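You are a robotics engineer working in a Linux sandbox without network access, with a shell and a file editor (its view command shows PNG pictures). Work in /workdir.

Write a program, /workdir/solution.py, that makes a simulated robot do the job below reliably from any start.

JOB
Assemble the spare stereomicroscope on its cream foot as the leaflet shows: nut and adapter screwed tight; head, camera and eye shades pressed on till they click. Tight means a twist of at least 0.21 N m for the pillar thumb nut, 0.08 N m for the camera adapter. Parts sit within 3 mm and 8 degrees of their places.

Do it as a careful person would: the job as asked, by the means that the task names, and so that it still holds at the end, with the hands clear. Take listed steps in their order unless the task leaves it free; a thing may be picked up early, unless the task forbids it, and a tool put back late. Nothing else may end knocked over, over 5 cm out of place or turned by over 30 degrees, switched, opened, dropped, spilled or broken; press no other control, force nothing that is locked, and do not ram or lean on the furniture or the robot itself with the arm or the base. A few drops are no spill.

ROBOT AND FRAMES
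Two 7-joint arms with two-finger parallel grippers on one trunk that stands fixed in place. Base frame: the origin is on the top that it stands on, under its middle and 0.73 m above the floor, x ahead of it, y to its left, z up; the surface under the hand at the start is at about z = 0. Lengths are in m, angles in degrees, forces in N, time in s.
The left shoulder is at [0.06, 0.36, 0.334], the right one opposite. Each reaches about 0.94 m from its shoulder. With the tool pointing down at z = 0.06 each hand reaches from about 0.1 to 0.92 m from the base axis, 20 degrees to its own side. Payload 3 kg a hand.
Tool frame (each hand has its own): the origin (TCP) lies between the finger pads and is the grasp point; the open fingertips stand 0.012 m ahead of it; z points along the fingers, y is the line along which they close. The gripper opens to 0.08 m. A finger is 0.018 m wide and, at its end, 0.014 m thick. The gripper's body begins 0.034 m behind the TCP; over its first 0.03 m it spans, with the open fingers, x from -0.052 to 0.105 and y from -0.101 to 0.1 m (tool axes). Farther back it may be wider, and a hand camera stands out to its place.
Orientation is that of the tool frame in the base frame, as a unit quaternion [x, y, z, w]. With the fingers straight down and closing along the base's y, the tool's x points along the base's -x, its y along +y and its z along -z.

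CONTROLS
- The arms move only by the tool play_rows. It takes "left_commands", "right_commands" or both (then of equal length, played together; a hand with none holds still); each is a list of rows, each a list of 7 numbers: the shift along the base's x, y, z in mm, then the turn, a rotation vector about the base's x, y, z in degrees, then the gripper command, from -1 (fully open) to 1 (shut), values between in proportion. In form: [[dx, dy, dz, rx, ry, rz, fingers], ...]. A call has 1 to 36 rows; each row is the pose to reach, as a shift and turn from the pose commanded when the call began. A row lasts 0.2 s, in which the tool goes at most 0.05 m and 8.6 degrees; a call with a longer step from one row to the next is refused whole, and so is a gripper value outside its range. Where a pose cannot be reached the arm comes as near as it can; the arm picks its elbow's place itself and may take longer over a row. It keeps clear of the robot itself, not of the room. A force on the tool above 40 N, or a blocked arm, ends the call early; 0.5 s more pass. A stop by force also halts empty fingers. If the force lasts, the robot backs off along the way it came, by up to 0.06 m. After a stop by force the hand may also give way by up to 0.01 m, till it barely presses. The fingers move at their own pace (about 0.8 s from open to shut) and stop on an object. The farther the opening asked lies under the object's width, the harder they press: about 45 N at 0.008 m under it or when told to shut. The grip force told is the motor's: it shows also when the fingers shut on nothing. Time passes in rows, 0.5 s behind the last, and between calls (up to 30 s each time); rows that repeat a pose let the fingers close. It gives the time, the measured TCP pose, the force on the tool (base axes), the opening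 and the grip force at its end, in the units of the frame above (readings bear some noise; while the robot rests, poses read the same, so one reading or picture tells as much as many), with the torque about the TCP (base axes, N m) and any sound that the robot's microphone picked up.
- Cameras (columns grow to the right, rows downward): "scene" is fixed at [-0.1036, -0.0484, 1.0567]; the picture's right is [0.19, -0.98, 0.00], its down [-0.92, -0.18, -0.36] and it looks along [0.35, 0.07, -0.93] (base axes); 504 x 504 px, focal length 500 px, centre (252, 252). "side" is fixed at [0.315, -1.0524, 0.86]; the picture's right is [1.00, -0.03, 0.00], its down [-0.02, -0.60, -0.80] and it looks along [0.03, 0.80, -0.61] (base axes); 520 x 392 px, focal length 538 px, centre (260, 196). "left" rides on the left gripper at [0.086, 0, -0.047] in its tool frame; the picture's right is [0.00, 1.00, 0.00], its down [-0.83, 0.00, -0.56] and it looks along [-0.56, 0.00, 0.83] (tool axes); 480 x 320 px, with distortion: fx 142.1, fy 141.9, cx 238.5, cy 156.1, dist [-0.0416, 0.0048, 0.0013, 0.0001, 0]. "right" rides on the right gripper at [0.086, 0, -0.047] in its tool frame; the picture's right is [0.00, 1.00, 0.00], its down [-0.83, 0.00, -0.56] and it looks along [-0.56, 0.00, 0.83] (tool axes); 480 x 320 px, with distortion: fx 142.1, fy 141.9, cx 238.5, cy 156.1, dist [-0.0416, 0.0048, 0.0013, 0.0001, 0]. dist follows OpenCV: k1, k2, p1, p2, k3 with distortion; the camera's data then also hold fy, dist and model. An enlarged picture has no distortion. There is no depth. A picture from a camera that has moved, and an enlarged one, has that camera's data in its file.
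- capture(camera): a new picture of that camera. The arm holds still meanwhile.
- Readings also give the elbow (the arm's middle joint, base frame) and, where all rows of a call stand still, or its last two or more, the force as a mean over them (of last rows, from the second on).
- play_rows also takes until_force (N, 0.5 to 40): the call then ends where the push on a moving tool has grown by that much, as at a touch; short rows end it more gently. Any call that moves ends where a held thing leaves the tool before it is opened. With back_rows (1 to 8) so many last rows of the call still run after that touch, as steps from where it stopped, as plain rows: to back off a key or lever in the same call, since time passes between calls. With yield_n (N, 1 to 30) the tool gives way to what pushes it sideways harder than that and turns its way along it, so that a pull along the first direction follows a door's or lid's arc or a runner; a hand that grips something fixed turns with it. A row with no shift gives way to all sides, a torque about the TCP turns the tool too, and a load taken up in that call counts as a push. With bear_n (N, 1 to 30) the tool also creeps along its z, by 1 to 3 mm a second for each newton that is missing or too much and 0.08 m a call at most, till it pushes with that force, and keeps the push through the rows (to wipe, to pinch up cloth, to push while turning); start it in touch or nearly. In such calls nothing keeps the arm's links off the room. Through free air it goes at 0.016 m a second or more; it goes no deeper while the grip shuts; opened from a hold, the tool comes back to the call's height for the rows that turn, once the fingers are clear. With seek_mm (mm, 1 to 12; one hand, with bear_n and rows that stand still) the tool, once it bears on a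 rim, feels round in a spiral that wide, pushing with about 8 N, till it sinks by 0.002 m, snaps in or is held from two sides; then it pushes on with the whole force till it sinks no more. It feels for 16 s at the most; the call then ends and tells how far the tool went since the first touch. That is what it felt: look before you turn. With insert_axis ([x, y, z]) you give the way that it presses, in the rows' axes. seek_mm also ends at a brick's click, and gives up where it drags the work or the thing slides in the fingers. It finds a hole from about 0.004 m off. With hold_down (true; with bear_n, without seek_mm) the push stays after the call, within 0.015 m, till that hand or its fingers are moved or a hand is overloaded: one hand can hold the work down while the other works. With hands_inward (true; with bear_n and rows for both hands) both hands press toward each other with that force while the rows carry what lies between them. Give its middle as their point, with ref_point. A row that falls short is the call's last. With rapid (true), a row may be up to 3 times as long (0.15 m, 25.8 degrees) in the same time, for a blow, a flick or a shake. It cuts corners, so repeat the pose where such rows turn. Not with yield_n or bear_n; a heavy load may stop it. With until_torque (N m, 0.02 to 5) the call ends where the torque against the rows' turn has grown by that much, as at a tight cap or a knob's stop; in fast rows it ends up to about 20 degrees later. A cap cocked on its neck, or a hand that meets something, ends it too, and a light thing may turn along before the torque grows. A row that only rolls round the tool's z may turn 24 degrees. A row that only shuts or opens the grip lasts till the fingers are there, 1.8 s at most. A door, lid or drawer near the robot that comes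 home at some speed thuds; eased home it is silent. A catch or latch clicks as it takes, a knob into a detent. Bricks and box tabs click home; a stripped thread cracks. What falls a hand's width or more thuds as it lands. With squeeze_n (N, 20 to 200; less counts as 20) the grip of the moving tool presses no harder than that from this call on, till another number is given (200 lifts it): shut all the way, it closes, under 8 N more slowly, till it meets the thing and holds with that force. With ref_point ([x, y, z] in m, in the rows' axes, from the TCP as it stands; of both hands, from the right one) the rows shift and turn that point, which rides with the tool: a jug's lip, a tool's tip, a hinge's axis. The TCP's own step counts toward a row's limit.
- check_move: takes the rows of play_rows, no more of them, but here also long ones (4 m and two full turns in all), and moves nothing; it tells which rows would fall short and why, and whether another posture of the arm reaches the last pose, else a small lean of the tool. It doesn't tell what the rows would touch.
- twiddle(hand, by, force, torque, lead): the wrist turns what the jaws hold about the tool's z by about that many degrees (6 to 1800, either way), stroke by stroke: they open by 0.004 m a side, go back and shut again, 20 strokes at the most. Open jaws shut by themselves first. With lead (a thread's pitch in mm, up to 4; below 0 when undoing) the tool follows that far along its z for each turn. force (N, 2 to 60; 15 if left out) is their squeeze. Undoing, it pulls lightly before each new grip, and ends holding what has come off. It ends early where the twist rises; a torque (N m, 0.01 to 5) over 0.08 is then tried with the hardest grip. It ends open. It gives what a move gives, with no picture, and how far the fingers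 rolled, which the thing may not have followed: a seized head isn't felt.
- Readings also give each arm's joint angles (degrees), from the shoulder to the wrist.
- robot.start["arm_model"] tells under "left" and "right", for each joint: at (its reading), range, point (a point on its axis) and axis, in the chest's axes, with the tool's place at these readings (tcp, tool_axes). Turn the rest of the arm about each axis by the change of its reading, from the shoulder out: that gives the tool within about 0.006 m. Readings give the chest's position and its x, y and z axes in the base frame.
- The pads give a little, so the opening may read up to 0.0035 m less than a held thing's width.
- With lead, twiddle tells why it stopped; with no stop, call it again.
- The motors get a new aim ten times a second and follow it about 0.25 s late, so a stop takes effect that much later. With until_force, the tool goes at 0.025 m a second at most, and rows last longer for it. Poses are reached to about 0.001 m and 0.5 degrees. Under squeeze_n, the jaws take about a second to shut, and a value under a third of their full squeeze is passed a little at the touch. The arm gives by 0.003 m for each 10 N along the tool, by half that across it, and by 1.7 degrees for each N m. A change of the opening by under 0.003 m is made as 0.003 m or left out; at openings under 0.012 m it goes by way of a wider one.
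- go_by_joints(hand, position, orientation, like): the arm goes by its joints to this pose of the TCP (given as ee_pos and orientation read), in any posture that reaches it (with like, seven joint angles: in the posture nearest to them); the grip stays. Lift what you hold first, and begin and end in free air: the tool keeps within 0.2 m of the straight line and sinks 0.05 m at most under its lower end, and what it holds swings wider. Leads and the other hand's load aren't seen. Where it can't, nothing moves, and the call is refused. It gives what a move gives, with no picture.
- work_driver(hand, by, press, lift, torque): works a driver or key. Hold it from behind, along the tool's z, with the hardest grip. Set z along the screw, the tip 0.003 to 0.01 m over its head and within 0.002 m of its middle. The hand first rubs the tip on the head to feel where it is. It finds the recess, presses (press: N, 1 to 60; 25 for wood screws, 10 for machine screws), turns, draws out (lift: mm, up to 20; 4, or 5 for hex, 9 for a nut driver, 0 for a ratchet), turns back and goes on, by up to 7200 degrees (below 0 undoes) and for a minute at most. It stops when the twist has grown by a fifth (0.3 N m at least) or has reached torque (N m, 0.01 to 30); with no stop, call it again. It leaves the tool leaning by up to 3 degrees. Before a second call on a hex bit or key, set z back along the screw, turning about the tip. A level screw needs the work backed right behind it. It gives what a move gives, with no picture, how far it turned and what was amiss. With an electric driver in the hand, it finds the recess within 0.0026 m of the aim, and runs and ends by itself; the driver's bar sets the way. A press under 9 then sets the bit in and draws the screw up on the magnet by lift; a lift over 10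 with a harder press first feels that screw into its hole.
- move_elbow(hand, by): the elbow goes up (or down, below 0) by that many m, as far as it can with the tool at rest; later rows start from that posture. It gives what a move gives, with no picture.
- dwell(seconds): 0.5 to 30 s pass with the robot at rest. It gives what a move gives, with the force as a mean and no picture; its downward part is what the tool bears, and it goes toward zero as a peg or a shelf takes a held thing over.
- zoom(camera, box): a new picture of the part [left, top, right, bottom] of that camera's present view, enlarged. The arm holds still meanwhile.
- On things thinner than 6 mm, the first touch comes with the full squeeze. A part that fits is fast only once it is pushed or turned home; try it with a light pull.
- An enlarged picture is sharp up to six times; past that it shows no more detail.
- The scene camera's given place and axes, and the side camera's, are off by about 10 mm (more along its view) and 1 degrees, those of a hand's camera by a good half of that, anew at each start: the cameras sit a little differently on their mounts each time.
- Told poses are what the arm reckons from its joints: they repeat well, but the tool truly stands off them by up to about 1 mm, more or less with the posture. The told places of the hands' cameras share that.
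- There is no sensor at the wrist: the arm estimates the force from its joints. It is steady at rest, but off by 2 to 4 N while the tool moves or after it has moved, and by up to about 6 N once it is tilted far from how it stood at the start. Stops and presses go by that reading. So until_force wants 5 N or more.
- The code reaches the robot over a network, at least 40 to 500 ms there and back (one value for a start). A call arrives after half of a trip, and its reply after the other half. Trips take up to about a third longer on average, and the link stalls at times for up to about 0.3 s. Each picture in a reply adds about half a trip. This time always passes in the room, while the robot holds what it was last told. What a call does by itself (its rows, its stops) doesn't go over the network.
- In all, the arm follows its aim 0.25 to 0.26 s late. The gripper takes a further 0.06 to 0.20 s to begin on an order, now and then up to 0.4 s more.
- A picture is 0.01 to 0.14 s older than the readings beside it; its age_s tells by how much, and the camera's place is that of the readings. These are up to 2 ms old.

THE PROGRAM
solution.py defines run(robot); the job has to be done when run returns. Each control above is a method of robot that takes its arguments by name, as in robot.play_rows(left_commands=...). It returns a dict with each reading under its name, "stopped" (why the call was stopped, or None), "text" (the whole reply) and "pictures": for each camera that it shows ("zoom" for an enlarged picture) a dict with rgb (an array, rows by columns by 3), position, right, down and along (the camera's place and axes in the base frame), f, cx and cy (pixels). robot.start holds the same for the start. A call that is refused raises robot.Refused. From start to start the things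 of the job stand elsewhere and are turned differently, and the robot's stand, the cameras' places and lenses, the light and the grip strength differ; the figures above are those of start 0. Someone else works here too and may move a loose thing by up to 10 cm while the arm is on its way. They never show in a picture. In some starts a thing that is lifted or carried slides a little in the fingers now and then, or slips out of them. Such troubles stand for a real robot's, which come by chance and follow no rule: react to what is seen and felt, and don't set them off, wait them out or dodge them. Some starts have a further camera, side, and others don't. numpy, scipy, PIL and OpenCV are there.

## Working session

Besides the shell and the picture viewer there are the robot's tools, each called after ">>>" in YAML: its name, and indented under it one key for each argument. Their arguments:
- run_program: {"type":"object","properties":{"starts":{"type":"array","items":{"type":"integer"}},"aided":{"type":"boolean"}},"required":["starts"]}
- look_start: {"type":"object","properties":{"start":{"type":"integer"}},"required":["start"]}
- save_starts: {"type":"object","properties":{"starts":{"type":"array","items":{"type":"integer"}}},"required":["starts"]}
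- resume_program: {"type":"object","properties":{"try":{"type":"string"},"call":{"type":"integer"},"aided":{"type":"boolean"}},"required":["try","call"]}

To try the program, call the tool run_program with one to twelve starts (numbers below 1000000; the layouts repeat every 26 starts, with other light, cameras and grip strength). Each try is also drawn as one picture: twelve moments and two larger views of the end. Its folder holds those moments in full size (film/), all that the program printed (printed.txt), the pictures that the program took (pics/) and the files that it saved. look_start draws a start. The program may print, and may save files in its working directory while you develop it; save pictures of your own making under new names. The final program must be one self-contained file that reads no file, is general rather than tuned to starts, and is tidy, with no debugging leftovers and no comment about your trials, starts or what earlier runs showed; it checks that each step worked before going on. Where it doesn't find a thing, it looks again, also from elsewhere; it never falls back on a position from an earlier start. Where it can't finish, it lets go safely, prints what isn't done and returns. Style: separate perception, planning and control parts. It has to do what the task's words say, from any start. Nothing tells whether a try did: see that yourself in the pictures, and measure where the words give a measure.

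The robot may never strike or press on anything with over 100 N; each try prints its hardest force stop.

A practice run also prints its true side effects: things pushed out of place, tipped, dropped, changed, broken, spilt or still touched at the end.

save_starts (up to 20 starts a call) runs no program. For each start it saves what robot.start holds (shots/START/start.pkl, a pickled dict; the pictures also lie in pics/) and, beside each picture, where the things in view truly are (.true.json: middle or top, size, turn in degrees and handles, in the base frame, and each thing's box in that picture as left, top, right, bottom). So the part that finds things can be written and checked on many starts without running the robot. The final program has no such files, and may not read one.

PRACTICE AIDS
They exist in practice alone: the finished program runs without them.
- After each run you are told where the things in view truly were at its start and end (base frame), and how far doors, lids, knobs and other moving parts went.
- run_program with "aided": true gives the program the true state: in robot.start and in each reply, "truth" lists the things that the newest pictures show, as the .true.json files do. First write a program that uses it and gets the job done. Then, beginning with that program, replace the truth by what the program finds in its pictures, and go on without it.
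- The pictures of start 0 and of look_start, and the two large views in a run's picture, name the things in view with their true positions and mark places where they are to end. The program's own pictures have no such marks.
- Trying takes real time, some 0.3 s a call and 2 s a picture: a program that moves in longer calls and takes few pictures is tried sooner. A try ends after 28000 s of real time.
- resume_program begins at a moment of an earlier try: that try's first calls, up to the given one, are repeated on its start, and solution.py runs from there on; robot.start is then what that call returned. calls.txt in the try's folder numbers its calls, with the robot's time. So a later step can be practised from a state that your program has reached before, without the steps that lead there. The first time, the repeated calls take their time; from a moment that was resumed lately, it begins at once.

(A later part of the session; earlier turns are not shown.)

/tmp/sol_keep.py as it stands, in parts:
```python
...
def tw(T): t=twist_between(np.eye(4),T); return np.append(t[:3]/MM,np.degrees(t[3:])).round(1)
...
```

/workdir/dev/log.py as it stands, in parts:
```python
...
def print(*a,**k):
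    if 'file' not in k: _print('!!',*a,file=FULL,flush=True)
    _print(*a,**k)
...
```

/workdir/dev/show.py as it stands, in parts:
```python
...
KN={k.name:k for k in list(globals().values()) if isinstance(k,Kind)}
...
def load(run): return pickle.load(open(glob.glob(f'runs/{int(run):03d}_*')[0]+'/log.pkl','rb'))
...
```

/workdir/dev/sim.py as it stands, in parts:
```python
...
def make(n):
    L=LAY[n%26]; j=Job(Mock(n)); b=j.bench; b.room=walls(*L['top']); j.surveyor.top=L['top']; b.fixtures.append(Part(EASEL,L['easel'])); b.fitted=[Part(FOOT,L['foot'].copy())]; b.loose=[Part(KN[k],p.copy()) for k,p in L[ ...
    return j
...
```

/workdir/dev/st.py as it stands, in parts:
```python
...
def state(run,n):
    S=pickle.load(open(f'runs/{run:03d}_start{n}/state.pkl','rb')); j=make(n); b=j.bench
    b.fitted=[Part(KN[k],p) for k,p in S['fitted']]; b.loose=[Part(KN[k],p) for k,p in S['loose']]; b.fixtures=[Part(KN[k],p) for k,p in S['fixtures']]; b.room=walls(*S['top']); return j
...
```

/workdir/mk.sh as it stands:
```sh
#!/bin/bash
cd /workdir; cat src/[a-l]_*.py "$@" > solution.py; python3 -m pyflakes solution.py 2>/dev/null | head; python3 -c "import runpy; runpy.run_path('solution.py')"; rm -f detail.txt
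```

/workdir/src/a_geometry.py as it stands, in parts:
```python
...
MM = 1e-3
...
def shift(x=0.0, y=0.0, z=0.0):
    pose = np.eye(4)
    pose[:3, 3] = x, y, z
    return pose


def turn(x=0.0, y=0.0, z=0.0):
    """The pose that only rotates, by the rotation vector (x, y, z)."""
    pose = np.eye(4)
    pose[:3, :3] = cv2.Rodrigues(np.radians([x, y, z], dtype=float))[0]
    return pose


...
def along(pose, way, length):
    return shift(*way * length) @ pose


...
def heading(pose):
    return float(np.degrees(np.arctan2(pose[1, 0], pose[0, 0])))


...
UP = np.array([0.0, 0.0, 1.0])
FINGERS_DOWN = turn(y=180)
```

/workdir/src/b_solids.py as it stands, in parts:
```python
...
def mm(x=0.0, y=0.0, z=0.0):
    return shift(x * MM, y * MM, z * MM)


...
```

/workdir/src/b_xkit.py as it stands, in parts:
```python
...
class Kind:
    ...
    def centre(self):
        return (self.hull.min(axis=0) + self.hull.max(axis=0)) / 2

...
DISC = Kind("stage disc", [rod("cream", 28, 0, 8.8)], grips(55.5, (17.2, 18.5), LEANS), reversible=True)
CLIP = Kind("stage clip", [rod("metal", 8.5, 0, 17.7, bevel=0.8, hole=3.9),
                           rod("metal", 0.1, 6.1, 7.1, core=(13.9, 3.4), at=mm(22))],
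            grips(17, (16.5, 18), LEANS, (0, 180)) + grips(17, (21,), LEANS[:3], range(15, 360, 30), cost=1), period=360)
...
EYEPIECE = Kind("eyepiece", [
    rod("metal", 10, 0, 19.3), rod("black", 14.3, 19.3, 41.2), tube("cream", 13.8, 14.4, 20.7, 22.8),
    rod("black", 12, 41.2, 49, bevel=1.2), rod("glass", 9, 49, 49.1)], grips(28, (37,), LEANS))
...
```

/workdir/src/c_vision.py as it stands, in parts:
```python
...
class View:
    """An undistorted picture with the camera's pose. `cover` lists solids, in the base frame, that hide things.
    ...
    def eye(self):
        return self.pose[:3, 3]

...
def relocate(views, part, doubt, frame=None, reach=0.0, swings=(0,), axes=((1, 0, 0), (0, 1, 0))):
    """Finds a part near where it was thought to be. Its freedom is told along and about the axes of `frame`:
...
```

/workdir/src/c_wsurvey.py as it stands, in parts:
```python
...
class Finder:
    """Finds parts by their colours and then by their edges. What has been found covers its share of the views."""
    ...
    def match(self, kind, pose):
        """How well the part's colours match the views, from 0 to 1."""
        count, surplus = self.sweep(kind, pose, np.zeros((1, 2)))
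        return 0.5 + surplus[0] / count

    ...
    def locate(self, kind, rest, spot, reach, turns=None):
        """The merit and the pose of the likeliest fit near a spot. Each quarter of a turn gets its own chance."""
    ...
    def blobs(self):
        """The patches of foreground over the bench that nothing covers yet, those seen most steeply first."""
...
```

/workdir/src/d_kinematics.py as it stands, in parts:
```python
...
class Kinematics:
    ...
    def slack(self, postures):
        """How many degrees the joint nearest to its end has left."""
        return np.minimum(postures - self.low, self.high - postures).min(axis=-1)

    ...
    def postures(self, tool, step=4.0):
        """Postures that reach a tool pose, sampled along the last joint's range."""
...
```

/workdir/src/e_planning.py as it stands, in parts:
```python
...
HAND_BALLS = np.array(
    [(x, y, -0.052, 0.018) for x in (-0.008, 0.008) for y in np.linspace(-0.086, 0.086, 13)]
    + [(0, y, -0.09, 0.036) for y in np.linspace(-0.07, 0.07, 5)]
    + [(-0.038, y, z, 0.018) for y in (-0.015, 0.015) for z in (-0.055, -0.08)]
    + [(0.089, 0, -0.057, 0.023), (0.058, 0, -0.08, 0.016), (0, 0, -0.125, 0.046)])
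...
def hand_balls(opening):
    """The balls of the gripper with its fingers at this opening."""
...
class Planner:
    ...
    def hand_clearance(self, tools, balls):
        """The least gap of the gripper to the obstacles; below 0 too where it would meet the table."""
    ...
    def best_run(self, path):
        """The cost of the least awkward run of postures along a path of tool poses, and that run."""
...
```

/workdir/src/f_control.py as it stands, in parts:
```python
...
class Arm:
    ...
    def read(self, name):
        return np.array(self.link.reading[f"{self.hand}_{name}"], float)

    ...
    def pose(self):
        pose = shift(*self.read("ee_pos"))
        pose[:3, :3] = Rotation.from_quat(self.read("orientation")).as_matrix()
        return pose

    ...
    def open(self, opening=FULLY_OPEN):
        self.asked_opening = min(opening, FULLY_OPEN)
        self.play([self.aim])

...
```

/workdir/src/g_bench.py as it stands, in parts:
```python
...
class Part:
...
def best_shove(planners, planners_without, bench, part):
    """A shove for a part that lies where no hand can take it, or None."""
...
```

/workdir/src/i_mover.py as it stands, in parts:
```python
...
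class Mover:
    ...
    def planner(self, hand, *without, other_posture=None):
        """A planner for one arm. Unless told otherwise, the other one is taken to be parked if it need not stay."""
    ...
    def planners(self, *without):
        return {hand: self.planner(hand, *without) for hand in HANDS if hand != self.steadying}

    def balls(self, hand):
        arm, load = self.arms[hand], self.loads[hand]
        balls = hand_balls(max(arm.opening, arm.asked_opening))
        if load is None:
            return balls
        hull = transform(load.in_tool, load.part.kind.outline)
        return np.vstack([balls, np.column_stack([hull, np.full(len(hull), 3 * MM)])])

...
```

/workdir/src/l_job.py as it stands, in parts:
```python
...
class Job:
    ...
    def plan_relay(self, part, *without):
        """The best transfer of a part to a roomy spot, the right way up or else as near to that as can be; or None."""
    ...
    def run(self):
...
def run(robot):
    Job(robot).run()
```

```bash
cd /workdir; export OMP_NUM_THREADS=1 OPENBLAS_NUM_THREADS=1; cat > dev/t_x.py <<'E'
__name__='x'; exec(open('/workdir/dev/sim.py').read())
j=make(14); b=j.bench
for kind,xy,w,hs in ((DISC,(.034,.479),55.5,(13,14,15,16,17,18,19)),(CLIP,(.145,.46),17,(17,19,21,23)),(CLIP,(.222,.367),17,(17,19,21,23))):
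    part=min((p for p in b.loose if p.kind is kind),key=lambda p:np.linalg.norm(p.centre[:2]-xy))
    pl=j.mover.planner('left',part); balls=hand_balls(w*MM+14*MM); body,fing=balls[:len(HAND_BALLS)],balls[len(HAND_BALLS):]
    res=[]
    for pitch in range(-40,66,5):
        T=np.array([shift(*part.pose[:2,3])@turn(z=y)@mm(a,0,h)@turn(y=pitch)@FINGERS_DOWN for y in range(0,360,5) for a in (-4,0,4) for h in hs])
        f=pl.hand_clearance(T,fing); bo=pl.hand_clearance(T,body); m=np.minimum(f+.002,bo); 
        out=[]
        for i in np.argsort(-m)[:1]:
            t=T[i]; c,run=pl.best_run([along(t,-t[:3,2],l) for l in (.06,.04,.02,0)]); c2,_=pl.best_run([along(t,UP,l) for l in (.1,.06,.03,0)]); Q=pl.kinematics.postures(t,2.); sl=pl.kinematics.slack(Q).max() if len(Q) else -1
            if m[i]>-.02: print(kind.name,xy,pitch,'yaw',round(heading(t@FINGERS_DOWN)),'h',round(t[2,3]*1000),'finger %.0f body %.0f'%(f[i]*1000,bo[i]*1000),'run %.1f up %.1f slack %.0f'%(c,c2,sl),run[-1].round() if run is not None else '')
    t=time.time(); print('relay',j.plan_relay(part),'shove',best_shove(j.mover.planners(),j.mover.planners(part),b,part) is not None,time.time()-t)
E
python3 dev/t_x.py | cut -c1-200
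```

```text
stage disc (0.034, 0.479) -40 yaw -5 h 19 finger -20 body -19 run inf up inf slack 8 
stage disc (0.034, 0.479) -35 yaw -95 h 19 finger 5 body -9 run 7.8 up inf slack 4 [ -15.  -49. -116.  171.  -76.   68. -139.]
stage disc (0.034, 0.479) -30 yaw -80 h 19 finger 4 body -0 run inf up inf slack 6 [ 138.   85.   76.  171.  -80.  102. -129.]
stage disc (0.034, 0.479) -25 yaw -90 h 14 finger -1 body -5 run inf up inf slack 11 
stage disc (0.034, 0.479) -20 yaw -90 h 18 finger 11 body -11 run 4.3 up inf slack 16 [-113.   30.   27.  160.  138.  -18.   46.]
stage disc (0.034, 0.479) -15 yaw -90 h 13 finger -2 body -16 run 2.8 up inf slack 13 [-103.   25.   21.  164.  135.  -10.   52.]
stage disc (0.034, 0.479) 40 yaw 55 h 14 finger -2 body -15 run 6.2 up inf slack 5 [  20.  -33. -125.  170.  -71.   59.   28.]
stage disc (0.034, 0.479) 45 yaw 55 h 19 finger -9 body -7 run 3.4 up 7.5 slack 8 [-119.   18.   28.  171.  -47.   46.   15.]
stage disc (0.034, 0.479) 50 yaw 60 h 13 finger -2 body -0 run 1.8 up 6.3 slack 13 [-111.   22.   21.  167.  -40.   49.   14.]
stage disc (0.034, 0.479) 55 yaw 100 h 19 finger 7 body 8 run inf up 3.0 slack 18 [-98.  21.  -3. 163.   1.  51.  -1.]
stage disc (0.034, 0.479) 60 yaw 120 h 19 finger -4 body -5 run 3.2 up 4.4 slack 21 [-114.   24.    2.  160.    8.   56.    0.]
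stage disc (0.034, 0.479) 65 yaw 65 h 19 finger -3 body -11 run inf up 2.7 slack 22 [-79.  27.  -2. 159. -17.  59.   1.]
relay None shove False 2.0806355476379395
stage clip (0.145, 0.46) -40 yaw 35 h 23 finger -15 body -15 run inf up inf slack 1 
stage clip (0.145, 0.46) -35 yaw -165 h 23 finger -1 body -5 run inf up inf slack 3 [-134.   46.   66.  172.  -78.   69. -145.]
stage clip (0.145, 0.46) -30 yaw -130 h 21 finger 11 body 0 run inf up inf slack 6 [  10.  -86. -104.  171.  -79.  103. -127.]
stage clip (0.145, 0.46) -25 yaw -130 h 23 finger 11 body -5 run inf up inf slack 10 
stage clip (0.145, 0.46) -20 yaw -130 h 17 finger 12 body -11 run 4.3 up inf slack 15 [ -29.   30.  -32.  161. -136.  -18.  -54.]
stage clip (0.145, 0.46) -15 yaw -130 h 23 finger 10 body -17 run 4.4 up inf slack 12 [ -31.   24.  -34.  167. -129.  -12.  -66.]
stage clip (0.145, 0.46) 25 yaw 0 h 21 finger -8 body -19 run 8.5 up inf slack 15 [ -26.   30.   13.  160.  140.  -19. -153.]
stage clip (0.145, 0.46) 30 yaw 0 h 23 finger -7 body -16 run inf up inf slack 10 
stage clip (0.145, 0.46) 35 yaw 95 h 23 finger -6 body -14 run inf up inf slack 5 [ 42.  74. -80. 171.  78. 102. -33.]
stage clip (0.145, 0.46) 40 yaw 5 h 23 finger -4 body -11 run 6.6 up inf slack 5 [-117.   37.   62.  171.  -71.   65.   29.]
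stage clip (0.145, 0.46) 45 yaw 5 h 17 finger -1 body -6 run 3.5 up 8.1 slack 8 [-59.  17.  22. 171. -43.  43.  13.]
stage clip (0.145, 0.46) 50 yaw 90 h 17 finger -0 body 0 run 2.2 up 7.5 slack 12 [-36.  21. -24. 167.  40.  49. -14.]
stage clip (0.145, 0.46) 55 yaw 25 h 19 finger 6 body 7 run 1.5 up 3.9 slack 17 [-51.  22.  11. 164. -20.  51.   7.]
stage clip (0.145, 0.46) 60 yaw 10 h 23 finger -1 body -1 run 1.5 up 2.9 slack 19 [-26.  23.  -2. 163. -18.  55.   1.]
stage clip (0.145, 0.46) 65 yaw 65 h 23 finger 1 body -7 run 1.9 up 1.9 slack 23 [-60.  27.   2. 158.   7.  61.   0.]
relay Transfer(cost=np.float64(13.50022357382227), hand='left', grip=Grip(tool=array([[-0.64,  0.  , -0.77,  0.01],
       [ 0.  ,  1.  ,  0.  ,  0.  ],
       [ 0.77,  0.  , -0.64,  0.02],
       [ 0.  ,  0.  ,  0.  ,  1.  ]]), width=np.float64(0.0169), cost=np.float64(7.679930006953664)), pick=Approach(cost=np.float64(5.6810496842554965), dock=Dock(pose=array([[ 0.44, -0.9 ,  0.  ,  0.
       [ 0.9 ,  0.44, -0.  ,  0.45],
       [ 0.  ,  0.  ,  1.  , -0.  ],
       [ 0.  ,  0.  ,  0.  ,  1.  ]]), turns=[array([[1., 0., 0., 0.],
       [0., 1., 0., 0.],
       [0., 0., 1., 0.],
       [0., 0., 0., 1.]])], way=array([0., 0., 1.]), length=0.1, gape=0.014, depth=0.0, hull=array([[ 0.14,  0.46, -0.  ],
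       [ 0.13,  0.45, -0.  ],
       [ 0.13,  0.45, -0.  ],
       [ 0.14,  0.44, -0.  ],
       [ 0.15,  0.44, -0.  ],
       [ 0.15,  0.45, -0.  ],
       [ 0.13,  0.45,  0.02],
       [ 0.13,  0.45,  0.02],
       [ 0.14,  0.44,  0.02],
       [ 0.15,  0.44,  0.02],
       [ 0.14,  0.46,  0.02],
       [ 0.13,  0.45,  0.02],
       [ 0.13,  0.45,  0.02],
       [ 0.14,  0.44,  0.02],
       [ 0.14,  0.44,  0.02],
       [ 0.15,  0.45,  0.02],
       [ 0.15,  0.48,  0.01],
       [ 0.16,  0.48,  0.01],
       [ 0.15,  0.48,  0.01],
       [ 0.16,  0.48,  0.01]]), fall=None), turn=array([[1., 0., 0., 0.],
       [0., 1., 0., 0.],
       [0., 0., 1., 0.],
       [0., 0., 0., 1.]]), way=array([0.33, 0.69, 0.64]), posture=array([-54.12,   8.63,  -4.07, 156.82,   5.46,  64.56,   1.  ]), inner=array([-53.49,  18.29,  -1.62, 166.17,  10.15,  45.69,  -1.68])
       [ 0.  ,  1.  ,  0.  , -0.22],
       [ 0.  ,  0.  ,  1.  ,  0.  ],
       [ 0.  ,  0.  ,  0.  ,  1.  ]]), turns=[array([[1., 0., 0., 0.],
       [0., 1., 0., 0.],
       [0., 0., 1., 0.],
       [0., 0., 0., 1.]]), array([[ 0.97, -0.26,  0.  ,  0.  ],
       [ 0.26,  0.97,  0.  , -0.  ],
       [ 0.  ,  0.  ,  1.  ,  0.  ],
       [ 0.  ,  0.  ,  0.  ,  1.  ]]), array([[ 0.87, -0.5 ,  0.  ,  0.  ],
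       [ 0.5 ,  0.87,  0.  , -0.01],
       [ 0.  ,  0.  ,  1.  ,  0.  ],
       [ 0.  ,  0.  ,  0.  ,  1.  ]]), array([[ 0.71, -0.71,  0.  ,  0.  ],
       [ 0.71,  0.71,  0.  , -0.01],
       [ 0.  ,  0.  ,  1.  ,  0.  ],
       [ 0.  ,  0.  ,  0.  ,  1.  ]]), array([[ 0.5 , -0.87,  0.  ,  0.01],
       [ 0.87,  0.5 ,  0.  , -0.01],
       [ 0.  ,  0.  ,  1.  ,  0.  ],
       [ 0.  ,  0.  ,  0.  ,  1.  ]]), array([[ 0.26, -0.97,  0.  ,  0.01],
       [ 0.97,  0.26,  0.  , -0.01],
       [ 0.  ,  0.  ,  1.  ,  0.  ],
       [ 0.  ,  0.  ,  0.  ,  1.  ]]), array([[ 0.  , -1.  ,  0.  ,  0.01],
       [ 1.  ,  0.  ,  0.  , -0.01],
       [ 0.  ,  0.  ,  1.  ,  0.  ],
       [ 0.  ,  0.  ,  0.  ,  1.  ]]), array([[-0.26, -0.97,  0.  ,  0.02],
       [ 0.97, -0.26,  0.  , -0.01],
       [ 0.  ,  0.  ,  1.  ,  0.  ],
       [ 0.  ,  0.  ,  0.  ,  1.  ]]), array([[-0.5 , -0.87,  0.  ,  0.02],
       [ 0.87, -0.5 ,  0.  , -0.01],
       [ 0.  ,  0.  ,  1.  ,  0.  ],
       [ 0.  ,  0.  ,  0.  ,  1.  ]]), array([[-0.71, -0.71,  0.  ,  0.02],
       [ 0.71, -0.71,  0.  , -0.01],
       [ 0.  ,  0.  ,  1.  ,  0.  ],
       [ 0.  ,  0.  ,  0.  ,  1.  ]]), array([[-0.87, -0.5 ,  0.  ,  0.03],
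       [ 0.5 , -0.87,  0.  , -0.01],
       [ 0.  ,  0.  ,  1.  ,  0.  ],
       [ 0.  ,  0.  ,  0.  ,  1.  ]]), array([[-0.97, -0.26,  0.  ,  0.03],
       [ 0.26, -0.97,  0.  , -0.  ],
       [ 0.  ,  0.  ,  1.  ,  0.  ],
       [ 0.  ,  0.  ,  0.  ,  1.  ]]), array([[-1.  , -0.  ,  0.  ,  0.03],
       [ 0.  , -1.  ,  0.  , -0.  ],
       [ 0.  ,  0.  ,  1.  ,  0.  ],
       [ 0.  ,  0.  ,  0.  ,  1.  ]]), array([[-0.97,  0.26,  0.  ,  0.03],
       [-0.26, -0.97,  0.  ,  0.  ],
       [ 0.  ,  0.  ,  1.  ,  0.  ],
       [ 0.  ,  0.  ,  0.  ,  1.  ]]), array([[-0.87,  0.5 ,  0.  ,  0.03],
       [-0.5 , -0.87,  0.  ,  0.01],
       [ 0.  ,  0.  ,  1.  ,  0.  ],
       [ 0.  ,  0.  ,  0.  ,  1.  ]]), array([[-0.71,  0.71,  0.  ,  0.02],
       [-0.71, -0.71,  0.  ,  0.01],
       [ 0.  ,  0.  ,  1.  ,  0.  ],
       [ 0.  ,  0.  ,  0.  ,  1.  ]]), array([[-0.5 ,  0.87,  0.  ,  0.02],
       [-0.87, -0.5 ,  0.  ,  0.01],
       [ 0.  ,  0.  ,  1.  ,  0.  ],
       [ 0.  ,  0.  ,  0.  ,  1.  ]]), array([[-0.26,  0.97,  0.  ,  0.02],
       [-0.97, -0.26,  0.  ,  0.01],
       [ 0.  ,  0.  ,  1.  ,  0.  ],
       [ 0.  ,  0.  ,  0.  ,  1.  ]]), array([[-0.  ,  1.  ,  0.  ,  0.01],
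       [-1.  , -0.  ,  0.  ,  0.01],
       [ 0.  ,  0.  ,  1.  ,  0.  ],
       [ 0.  ,  0.  ,  0.  ,  1.  ]]), array([[ 0.26,  0.97,  0.  ,  0.01],
       [-0.97,  0.26,  0.  ,  0.01],
       [ 0.  ,  0.  ,  1.  ,  0.  ],
       [ 0.  ,  0.  ,  0.  ,  1.  ]]), array([[ 0.5 ,  0.87,  0.  ,  0.01],
       [-0.87,  0.5 ,  0.  ,  0.01],
       [ 0.  ,  0.  ,  1.  ,  0.  ],
       [ 0.  ,  0.  ,  0.  ,  1.  ]]), array([[ 0.71,  0.71,  0.  ,  0.  ],
       [-0.71,  0.71,  0.  ,  0.01],
       [ 0.  ,  0.  ,  1.  ,  0.  ],
       [ 0.  ,  0.  ,  0.  ,  1.  ]]), array([[ 0.87,  0.5 ,  0.  ,  0.  ],
       [-0.5 ,  0.87,  0.  ,  0.01],
       [ 0.  ,  0.  ,  1.  ,  0.  ],
       [ 0.  ,  0.  ,  0.  ,  1.  ]]), array([[ 0.97,  0.26,  0.  ,  0.  ],
       [-0.26,  0.97,  0.  ,  0.  ],
       [ 0.  ,  0.  ,  1.  ,  0.  ],
       [ 0.  ,  0.  ,  0.  ,  1.  ]])], way=array([0., 0., 1.]), length=0.1, gape=0.014, depth=0.0, hull=None, fall=array([[1., 0., 0., 0.],
       [0., 1., 0., 0.],
       [0., 0., 1., 0.],
       [0., 0., 0., 1.]])), turn=array([[1., 0., 0., 0.],
       [0., 1., 0., 0.],
       [0., 0., 1., 0.],
       [0., 0., 0., 1.]]), way=array([0., 0., 1.]), posture=array([52.85, 44.8 ,  6.15, 87.86, 36.98, 80.79, 41.  ]), inner=array([53.47, 56.35,  6.03, 82.94, 37.01, 75.38, 37.11]))) shove False 3.008
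stage clip (0.222, 0.367) -40 yaw -5 h 23 finger 22 body -15 run inf up inf slack -1 
stage clip (0.222, 0.367) -35 yaw -165 h 23 finger 33 body -5 run 4.8 up 7.0 slack 9 [  50.   16.  -44.  171.   37.   38. -199.]
stage clip (0.222, 0.367) -30 yaw 150 h 21 finger 20 body 11 run 9.0 up inf slack 5 [-104.   71.   67.  171.  -92.   93. -146.]
stage clip (0.222, 0.367) -25 yaw 145 h 23 finger 23 body 11 run inf up inf slack 10 
stage clip (0.222, 0.367) -20 yaw 150 h 23 finger 24 body 10 run 4.7 up inf slack 14 [  6.  28.  11. 155. 150. -19.  18.]
stage clip (0.222, 0.367) -15 yaw -175 h 23 finger 36 body 9 run 4.0 up inf slack 16 [  20.   27.  -35.  161. -133.  -17.  -57.]
stage clip (0.222, 0.367) -10 yaw 180 h 23 finger 35 body 8 run 3.7 up inf slack 13 [-13.  21.  29. 165. 129.  -9.  66.]
stage clip (0.222, 0.367) -5 yaw 180 h 23 finger 35 body 3 run inf up inf slack 10 [-51.   7.  57. 165. 161. -17.  25.]
stage clip (0.222, 0.367) 0 yaw 180 h 23 finger 35 body -3 run inf up inf slack 7 [ 86.  -6. -74. 171. 149. -12.  43.]
stage clip (0.222, 0.367) 5 yaw 180 h 23 finger 34 body -9 run inf up inf slack 4 
stage clip (0.222, 0.367) 10 yaw 45 h 23 finger 19 body -4 run 6.6 up inf slack 12 [ -25.   20.   -2.  164. -144.   -7. -198.]
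stage clip (0.222, 0.367) 15 yaw 45 h 23 finger 21 body -2 run 5.5 up inf slack 14 [-48.  27.  45. 162. 135. -13. -94.]
stage clip (0.222, 0.367) 20 yaw 45 h 23 finger 23 body 1 run 5.7 up inf slack 15 [ -23.   28.   -3.  156. -154.  -17. -188.]
stage clip (0.222, 0.367) 25 yaw 45 h 17 finger 25 body 4 run inf up inf slack 11 
stage clip (0.222, 0.367) 30 yaw 45 h 23 finger 22 body 9 run 7.7 up inf slack 6 [ 92.  64. -69. 171.  90.  87. -29.]
stage clip (0.222, 0.367) 35 yaw -40 h 23 finger 22 body 13 run 5.8 up inf slack 6 [-71.  31.  62. 170. -69.  56.  25.]
stage clip (0.222, 0.367) 40 yaw -35 h 23 finger 20 body 16 run 2.8 up 5.9 slack 10 [-26.  15.  29. 170. -41.  42.  11.]
stage clip (0.222, 0.367) 45 yaw -10 h 23 finger 19 body 17 run 1.8 up 3.1 slack 15 [  1.  15.   1. 166.  -9.  44.   1.]
stage clip (0.222, 0.367) 50 yaw -10 h 23 finger 19 body 13 run 2.1 up 3.1 slack 18 [  3.  18.  -0. 163.  -7.  49.   0.]
stage clip (0.222, 0.367) 55 yaw -45 h 23 finger 13 body 11 run 4.1 up 5.2 slack 17 [  5.  21.  11. 163. -34.  54.   6.]
stage clip (0.222, 0.367) 60 yaw -5 h 23 finger 13 body -1 run inf up inf slack 24 [  3.  25.  -2. 156.  -3.  60.  -1.]
stage clip (0.222, 0.367) 65 yaw 65 h 23 finger 15 body -7 run 2.2 up 3.2 slack 21 [-43.  27.   7. 159.  29.  58.   0.]
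relay Transfer(cost=np.float64(9.41018535802719), hand='right', grip=Grip(tool=array([[-0.77,  0.  , -0.64,  0.  ],
       [ 0.  ,  1.  ,  0.  ,  0.  ],
       [ 0.64,  0.  , -0.77,  0.02],
       [ 0.  ,  0.  ,  0.  ,  1.  ]]), width=np.float64(0.0169), cost=np.float64(4.982989374261288)), pick=Approach(cost=np.float64(4.39313182029146), dock=Dock(pose=array([[ 1.  , -0.06, -0.  ,  0.21
       [ 0.06,  1.  , -0.  ,  0.37],
       [ 0.  ,  0.  ,  1.  , -0.  ],
       [ 0.  ,  0.  ,  0.  ,  1.  ]]), turns=[array([[1., 0., 0., 0.],
       [0., 1., 0., 0.],
       [0., 0., 1., 0.],
       [0., 0., 0., 1.]])], way=array([0., 0., 1.]), length=0.1, gape=0.014, depth=0.0, hull=array([[ 0.22,  0.37, -0.  ],
       [ 0.21,  0.37, -0.  ],
       [ 0.2 ,  0.37, -0.  ],
       [ 0.2 ,  0.36, -0.  ],
       [ 0.21,  0.36, -0.  ],
       [ 0.21,  0.36, -0.  ],
       [ 0.21,  0.37,  0.02],
       [ 0.2 ,  0.37,  0.02],
       [ 0.2 ,  0.36,  0.02],
       [ 0.21,  0.36,  0.02],
       [ 0.22,  0.37,  0.02],
       [ 0.21,  0.37,  0.02],
       [ 0.2 ,  0.37,  0.02],
       [ 0.2 ,  0.36,  0.02],
       [ 0.21,  0.36,  0.02],
       [ 0.21,  0.36,  0.02],
       [ 0.24,  0.37,  0.01],
       [ 0.24,  0.37,  0.01],
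       [ 0.24,  0.37,  0.01],
       [ 0.24,  0.37,  0.01]]), fall=None), turn=array([[1., 0., 0., 0.],
       [0., 1., 0., 0.],
       [0., 0., 1., 0.],
       [0., 0., 0., 1.]]), way=array([0., 0., 1.]), posture=array([67.84, 64.73,  2.85, 49.89, 33.51, 84.99, 57.  ]), inner=array([68.13, 78.94,  3.23, 38.4 , 33.01, 82.73, 55.48])), place=Approach(co
       [ 0.  ,  1.  ,  0.  , -0.22],
       [ 0.  ,  0.  ,  1.  ,  0.  ],
       [ 0.  ,  0.  ,  0.  ,  1.  ]]), turns=[array([[1., 0., 0., 0.],
       [0., 1., 0., 0.],
       [0., 0., 1., 0.],
       [0., 0., 0., 1.]]), array([[ 0.97, -0.26,  0.  ,  0.  ],
       [ 0.26,  0.97,  0.  , -0.  ],
       [ 0.  ,  0.  ,  1.  ,  0.  ],
       [ 0.  ,  0.  ,  0.  ,  1.  ]]), array([[ 0.87, -0.5 ,  0.  ,  0.  ],
       [ 0.5 ,  0.87,  0.  , -0.01],
       [ 0.  ,  0.  ,  1.  ,  0.  ],
       [ 0.  ,  0.  ,  0.  ,  1.  ]]), array([[ 0.71, -0.71,  0.  ,  0.  ],
       [ 0.71,  0.71,  0.  , -0.01],
       [ 0.  ,  0.  ,  1.  ,  0.  ],
       [ 0.  ,  0.  ,  0.  ,  1.  ]]), array([[ 0.5 , -0.87,  0.  ,  0.01],
       [ 0.87,  0.5 ,  0.  , -0.01],
       [ 0.  ,  0.  ,  1.  ,  0.  ],
       [ 0.  ,  0.  ,  0.  ,  1.  ]]), array([[ 0.26, -0.97,  0.  ,  0.01],
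       [ 0.97,  0.26,  0.  , -0.01],
       [ 0.  ,  0.  ,  1.  ,  0.  ],
       [ 0.  ,  0.  ,  0.  ,  1.  ]]), array([[ 0.  , -1.  ,  0.  ,  0.01],
       [ 1.  ,  0.  ,  0.  , -0.01],
       [ 0.  ,  0.  ,  1.  ,  0.  ],
       [ 0.  ,  0.  ,  0.  ,  1.  ]]), array([[-0.26, -0.97,  0.  ,  0.02],
       [ 0.97, -0.26,  0.  , -0.01],
       [ 0.  ,  0.  ,  1.  ,  0.  ],
       [ 0.  ,  0.  ,  0.  ,  1.  ]]), array([[-0.5 , -0.87,  0.  ,  0.02],
       [ 0.87, -0.5 ,  0.  , -0.01],
       [ 0.  ,  0.  ,  1.  ,  0.  ],
       [ 0.  ,  0.  ,  0.  ,  1.  ]]), array([[-0.71, -0.71,  0.  ,  0.02],
       [ 0.71, -0.71,  0.  , -0.01],
       [ 0.  ,  0.  ,  1.  ,  0.  ],
       [ 0.  ,  0.  ,  0.  ,  1.  ]]), array([[-0.87, -0.5 ,  0.  ,  0.03],
       [ 0.5 , -0.87,  0.  , -0.01],
       [ 0.  ,  0.  ,  1.  ,  0.  ],
       [ 0.  ,  0.  ,  0.  ,  1.  ]]), array([[-0.97, -0.26,  0.  ,  0.03],
       [ 0.26, -0.97,  0.  , -0.  ],
       [ 0.  ,  0.  ,  1.  ,  0.  ],
       [ 0.  ,  0.  ,  0.  ,  1.  ]]), array([[-1.  , -0.  ,  0.  ,  0.03],
       [ 0.  , -1.  ,  0.  , -0.  ],
       [ 0.  ,  0.  ,  1.  ,  0.  ],
       [ 0.  ,  0.  ,  0.  ,  1.  ]]), array([[-0.97,  0.26,  0.  ,  0.03],
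       [-0.26, -0.97,  0.  ,  0.  ],
       [ 0.  ,  0.  ,  1.  ,  0.  ],
       [ 0.  ,  0.  ,  0.  ,  1.  ]]), array([[-0.87,  0.5 ,  0.  ,  0.03],
       [-0.5 , -0.87,  0.  ,  0.01],
       [ 0.  ,  0.  ,  1.  ,  0.  ],
       [ 0.  ,  0.  ,  0.  ,  1.  ]]), array([[-0.71,  0.71,  0.  ,  0.02],
       [-0.71, -0.71,  0.  ,  0.01],
       [ 0.  ,  0.  ,  1.  ,  0.  ],
       [ 0.  ,  0.  ,  0.  ,  1.  ]]), array([[-0.5 ,  0.87,  0.  ,  0.02],
       [-0.87, -0.5 ,  0.  ,  0.01],
       [ 0.  ,  0.  ,  1.  ,  0.  ],
       [ 0.  ,  0.  ,  0.  ,  1.  ]]), array([[-0.26,  0.97,  0.  ,  0.02],
       [-0.97, -0.26,  0.  ,  0.01],
       [ 0.  ,  0.  ,  1.  ,  0.  ],
       [ 0.  ,  0.  ,  0.  ,  1.  ]]), array([[-0.  ,  1.  ,  0.  ,  0.01],
       [-1.  , -0.  ,  0.  ,  0.01],
       [ 0.  ,  0.  ,  1.  ,  0.  ],
       [ 0.  ,  0.  ,  0.  ,  1.  ]]), array([[ 0.26,  0.97,  0.  ,  0.01],
       [-0.97,  0.26,  0.  ,  0.01],
       [ 0.  ,  0.  ,  1.  ,  0.  ],
       [ 0.  ,  0.  ,  0.  ,  1.  ]]), array([[ 0.5 ,  0.87,  0.  ,  0.01],
       [-0.87,  0.5 ,  0.  ,  0.01],
       [ 0.  ,  0.  ,  1.  ,  0.  ],
       [ 0.  ,  0.  ,  0.  ,  1.  ]]), array([[ 0.71,  0.71,  0.  ,  0.  ],
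       [-0.71,  0.71,  0.  ,  0.01],
       [ 0.  ,  0.  ,  1.  ,  0.  ],
       [ 0.  ,  0.  ,  0.  ,  1.  ]]), array([[ 0.87,  0.5 ,  0.  ,  0.  ],
       [-0.5 ,  0.87,  0.  ,  0.01],
       [ 0.  ,  0.  ,  1.  ,  0.  ],
       [ 0.  ,  0.  ,  0.  ,  1.  ]]), array([[ 0.97,  0.26,  0.  ,  0.  ],
       [-0.26,  0.97,  0.  ,  0.  ],
       [ 0.  ,  0.  ,  1.  ,  0.  ],
       [ 0.  ,  0.  ,  0.  ,  1.  ]])], way=array([0., 0., 1.]), length=0.1, gape=0.014, depth=0.0, hull=None, fall=array([[1., 0., 0., 0.],
       [0., 1., 0., 0.],
       [0., 0., 1., 0.],
       [0., 0., 0., 1.]])), turn=array([[1., 0., 0., 0.],
       [0., 1., 0., 0.],
       [0., 0., 1., 0.],
       [0., 0., 0., 1.]]), way=array([0., 0., 1.]), posture=array([ 31.83,  -2.09,  -7.68, 158.34,  17.05,  62.2 ,  11.  ]), inner=array([ 32.07,  18.68,  -5.25, 154.69,  25.63,  46.75,   2.15]))) sho
```

```bash
cd /workdir; echo "Job.ATTEMPTS=3" > dev/few.py; ./mk.sh dev/log.py dev/few.py; sed -n '/^def convincing/,$p' src/c_vision.py
```

```text
def convincing(support, colour_match):
    return (support - 0.2) * (colour_match + 0.15) > 0.04


def identify(views, kind, spot, reach):
    """The pose of a part that rests or leans on the table, on any of its sides, within reach of a spot; or None.
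    Views from postures far apart agree only roughly, so each may place the part for itself."""
    def judged(pose):
        pose = shift(z=-transform(pose, kind.hull)[:, 2].min()) @ pose
        fits = [relocate([view], Part(kind, pose), (3, 3, 0.2, 0.1, 0.1, 4), None, 5 * MM) for view in views]
        matches = [view.colour_match(Part(kind, fit.pose)) for fit, view in zip(fits, views)]
        return (np.dot([fit.evidence for fit in fits], matches),
                nudged(pose, np.median([twist_between(pose, fit.pose) for fit in fits], axis=0)),
                convincing(np.mean([fit.support for fit in fits]) - 0.05, np.mean(matches)))

    options = []
    for rest in kind.rests:
        period = kind.period if abs(rest[2, 2]) > 0.99 else 360
        poses = [shift(*spot) @ turn(z=angle) @ rest for angle in np.arange(0, period or 1, 10)]
        for view, sector in itertools.product(views[:2], np.array_split(poses, len(poses) // 13 + 1)):
            options.append(judged(search(view, kind.solids, sector, reach).pose))
    resting = leaning = max(options, key=lambda option: option[0])
    for step in (10, 7, 4, 2):
        pivot = shift(*transform(leaning[1], kind.centre))
        tilts = [pivot @ turn(step * np.cos(angle), step * np.sin(angle)) @ inverse(pivot)
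                 for angle in np.arange(6) * np.pi / 3]
        leaning = max([leaning] + [judged(tilt @ leaning[1]) for tilt in tilts], key=lambda option: option[0])
    _, pose, sure = leaning if leaning[0] > 1.25 * resting[0] else resting
    return pose if sure else None
```

>>> run_program:
  starts: [14]
  aided: true

```text
start 14: the program ran to its end; ended at 370 s after 282 calls; force stops 0; side effects: none; picture: runs/055_start14/film.png
truly, at the start (base frame, m): microscope foot middle [0.318, 0.205, 0.076], turned 88.0 degrees; stage disc middle [0.034, 0.48, 0.005], turned 101.0 degrees; stage clip middle [0.222, 0.368, 0.009], turned 4.0 degrees; stage clip middle [0.144, 0.462, 0.009], turned 64.0 degrees; stop collar middle [0.35, 0.502, 0.012], turned -144.0 degrees; focus arm middle [0.351, 0.379, 0.024], turned 6.0 degrees; blue focus wheel middle [0.313, 0.623, 0.01], turned -160.0 degrees; blue focus wheel middle [0.278, 0.541, 0.01], turned -34.0 degrees; yellow-banded light ring middle [0.151, 0.188, 0.018], turned 118.0 degrees; zoom objective middle [0.29, -0.067, 0.044], turned 51.0 degrees; ribbed zoom ring middle [0.148, -0.154, 0.01], turned 58.0 degrees; eyepiece middle [0.518, -0.189, 0.025], turned -42.0 degrees; eyepiece middle [0.177, 0.089, 0.025], turned -124.0 degrees; pillar thumb nut middle [0.267, 0.415, 0.01], turned -110.0 degrees; binocular head middle [0.332, 0.056, 0.035], turned -117.0 degrees; camera adapter middle [0.498, -0.036, 0.015], turned -49.0 degrees
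truly, at the end (base frame, m): microscope foot middle [0.318, 0.205, 0.076], turned 88.0 degrees; stage disc middle [0.034, 0.48, 0.005], turned 101.0 degrees; stage clip middle [0.222, 0.368, 0.009], turned 4.0 degrees; stage clip middle [0.144, 0.462, 0.009], turned 64.0 degrees; stop collar middle [0.35, 0.502, 0.012], turned -144.0 degrees; focus arm middle [0.351, 0.379, 0.024], turned 6.0 degrees; blue focus wheel middle [0.313, 0.623, 0.01], turned -160.0 degrees; blue focus wheel middle [0.278, 0.541, 0.01], turned -34.0 degrees; yellow-banded light ring middle [0.151, 0.188, 0.018], turned 118.0 degrees; zoom objective middle [0.29, -0.067, 0.044], turned 51.0 degrees; ribbed zoom ring middle [0.148, -0.154, 0.01], turned 58.0 degrees; eyepiece middle [0.281, -0.219, 0.025], turned -42.0 degrees; eyepiece middle [0.177, 0.089, 0.025], turned -124.0 degrees; pillar thumb nut middle [0.267, 0.415, 0.01], turned -110.0 degrees; binocular head middle [0.332, 0.056, 0.035], turned -117.0 degrees; camera adapter middle [0.498, -0.036, 0.015], turned -49.0 degrees
stage disc: the stage disc is not where it was
stage disc: the stage disc is not where it was
stage disc: the stage disc is not where it was
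Stopped: the stage disc could not be fitted. Not fitted: stage disc, stage clip, stage clip, stop collar, focus arm, pillar thumb nut, focus wheel, focus wheel, light ring, zoom objective, zoom ring, binocular head, camera adapter, camera, eyepiece, eyepiece, eye shade, eye shade.
calls 282 t 370.2 cpu 60
```

```bash
cd /workdir; grep -a "EXAM\|pick\|bears_out\|!!\|^loose\|set down" runs/055_start14/detail.txt | sed -E 's/ +/ /g; s/^loose.*missing/loose missing/' | cut -c1-150
```

```text
loose missing ['stage disc'] top [-0.08 -0.61 0.68 0.79] easel [array([471.8, 256.5, -0.9])]
loose missing [] top [-0.08 -0.61 0.68 0.79] easel [array([471.8, 256.5, -0.9])]
 pick left [ 517. -190. 25.] up 1.00 grip [ 0. 0. 37. 0. 0. 0.] cost 0.4 0.1 0.4 [52. 42. -3. 86. 2. 52. 49.] [ 53. 28. 17. 111. -12. 42. 77.]
 v23 bears_out eyepiece [ 0. -0. -0. -0.1 -0. -0. ] 0.69 col 0.64
 v24 bears_out eyepiece [-0.1 0.1 0. -0. 0. -0. ] 0.76 col 0.66
 set down left [ 280. -220. 0. 0. 0. 0.]
 pick left [ 642. -192. 4.] up 1.00 grip [-10.8 -0. 16.4 0. -20. 0. ] cost 12.3 3.0 0.2 [ 48. 53. -3. 73. -18. 41. 59.] [ 62. 44. -6. 89. -21. 38. 73.
 v26 bears_out stage disc [-0. 0. -0. -0. 0. -0.] 0.06 col 0.00
!! stage disc: the stage disc is not where it was
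loose missing [] top [-0.08 -0.61 0.68 0.79] easel [array([471.8, 256.5, -0.9])]
 pick right [ 640. -162. 4.] up 1.00 grip [ -2.3 -0. 20.4 0. -30. 0. ] cost 12.4 1.6 0.6 [ 48. 29. -28. 131. -5. -5. 31.] [ 2. 13. 5. 136. 36. 49. -14
 v31 bears_out stage disc [-0. 0. -0. 0. 0. 0.] 0.08 col 0.00
!! stage disc: the stage disc is not where it was
loose missing [] top [-0.08 -0.61 0.68 0.79] easel [array([471.8, 256.5, -0.9])]
 pick left [ 641. -159. 4.] up 1.00 grip [ 7.6 -0. 18.6 0. 50. 0. ] cost 14.2 4.4 0.6 [ 61. 59. -6. 70. -53. 62. -61.] [36. 43. 20. 97. 82. 19. 61.]
 v36 bears_out stage disc [-0. -0. -0. -0. 0. -0.] 0.05 col 0.00
!! stage disc: the stage disc is not where it was
!! Stopped: the stage disc could not be fitted. Not fitted: stage disc, stage clip, stage clip, stop collar, focus arm, pillar thumb nut, focus wheel,
!! calls 282 t 370.2 cpu 60
```

```bash
cd /workdir; export OMP_NUM_THREADS=1 OPENBLAS_NUM_THREADS=1; cat > dev/t_x.py <<'E'
__name__='x'; exec(open('/workdir/dev/sim.py').read())
def view(e): return View(dict(rgb=cv2.imdecode(e['jpg'],1),f=e['f'],cx=e['cx'],cy=e['cy'],known=e['known']),e['pose'],(),e['wood'])
for run in ('054','055'):
    L=pickle.load(open(f'runs/{run}_start14/log.pkl','rb')); S=pickle.load(open('runs/054_start14/state.pkl','rb'))
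    ids=[i for i,e in enumerate(L) if e['known'] is not None][4:8]; V=[view(L[i]) for i in ids]
    F=Finder(V,[Part(KN[k],p) for k,p in S['fixtures']+S['fitted']+S['loose']],S['top']); F.least_match=.3
    print(run,ids,[((s*1000).round(),round(r*1000)) for s,r in F.blobs()])
    P=shift(.517,-.19); m,p=F.locate(EYEPIECE,np.eye(4),(.517,-.19),.01); print(m,tw(p),F.match(EYEPIECE,p))
    for v in V:
        f=Finder([v],[],S['top']); fit=relocate([v],Part(EYEPIECE,P),(5,5,.3,.1,.1,5)); print('  ',tw(fit.pose)[:2],round(fit.support,2),fit.count,round(f.match(EYEPIECE,fit.pose),2),round(f.match(EYEPIECE,P),2))
E
python3 dev/t_x.py | cut -c1-400; grep -n -A4 "^EYEPIECE" src/b_xkit.py; sed -n 1,14p src/b_xkit.py
```

```text
054 [15, 16, 17, 18] [(array([ 521., -185.]), 21), (array([ 279., -589.]), 151), (array([ 522., -191.]), 22), (array([ 173., -399.]), 12), (array([ 147., -394.]), 13), (array([ 74., 475.]), 21), (array([657., 529.]), 20), (array([ 63., 488.]), 29), (array([659.,   7.]), 22), (array([650.,  -8.]), 18), (array([ 522., -201.]), 25), (array([659.,  68.]), 29), (array([659.,  -3.]), 16), (array([ 13., 
0.16762817182409376 [ 517.8 -189.1    0.     0.     0.    -0. ] 0.6006082322862413
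   [ 517. -190.] 0.0 0 0.5 0.5
   [ 516.  -191.6] 0.44 94 0.58 0.54
   [ 518.5 -187. ] 0.42 93 0.71 0.76
   [ 518.3 -189.6] 0.41 94 0.57 0.63
055 [15, 16, 17, 18] [(array([ 521., -185.]), 21), (array([ 280., -588.]), 151), (array([ 522., -192.]), 22), (array([ 175., -398.]), 9), (array([ 75., 474.]), 20), (array([658., 532.]), 21), (array([ 61., 490.]), 27), (array([658.,   7.]), 22), (array([649.,  -6.]), 18), (array([ 523., -199.]), 25), (array([657.,  69.]), 28), (array([657.,  -5.]), 18), (array([ 12., 564.]), 22), (array([ 650., -1
0.2310837075200622 [ 517.  -189.6    0.    -0.     0.     0. ] 0.6465841777740963
   [ 517. -190.] 0.0 0 0.5 0.5
   [ 517.6 -191.4] 0.4 94 0.54 0.57
   [ 517.6 -188. ] 0.4 93 0.73 0.73
   [ 518.5 -189.4] 0.4 94 0.56 0.6
163:EYEPIECE = Kind("eyepiece", [
164-    rod("metal", 10, 0, 19.3), rod("black", 14.3, 19.3, 41.2), tube("cream", 13.8, 14.4, 20.7, 22.8),
165-    rod("black", 12, 41.2, 49, bevel=1.2), rod("glass", 9, 49, 49.1)], grips(28, (37,), LEANS))
166-SHADE = Kind("eye shade", [Solid("green", (12.3, 0), (15.6, 0), (15.6, 8.2), (18, 17.2), (15.4, 17.2), (12.3, 8.2))],
167-             grips(36, (16,), LEANS))
# Each paint against the bench's wood, in logarithms: red to green, blue to green, how far these may stray,
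# and the least and the greatest brightness.
PAINTS = dict(cream=(-0.21, 0.23, 0.15, -0.3, 3), black=(-0.2, 0.25, 0.32, -3, 0.05),
              metal=(-0.23, 0.29, 0.25, -3, 3), glass=(-0.38, 0.43, 0.3, -3, 3), blue=(-0.55, 0.8, 0.3, -3, 3),
              green=(-0.88, 0, 0.4, -3, 3), red=(0.6, 0.22, 0.45, -3, 3), yellow=(-0.05, -0.2, 0.45, -3, 3))
GROUNDS = dict(wood=(0, 0, 0.1, -0.8, 3), mat=(-0.68, 0.54, 0.1, -0.9, 3), line=(-0.52, 0.46, 0.1, -0.45, 3))


@dataclass(eq=False)
class Grip:
    tool: np.ndarray        # the tool's pose in the part's frame
    width: float
    cost: float
```

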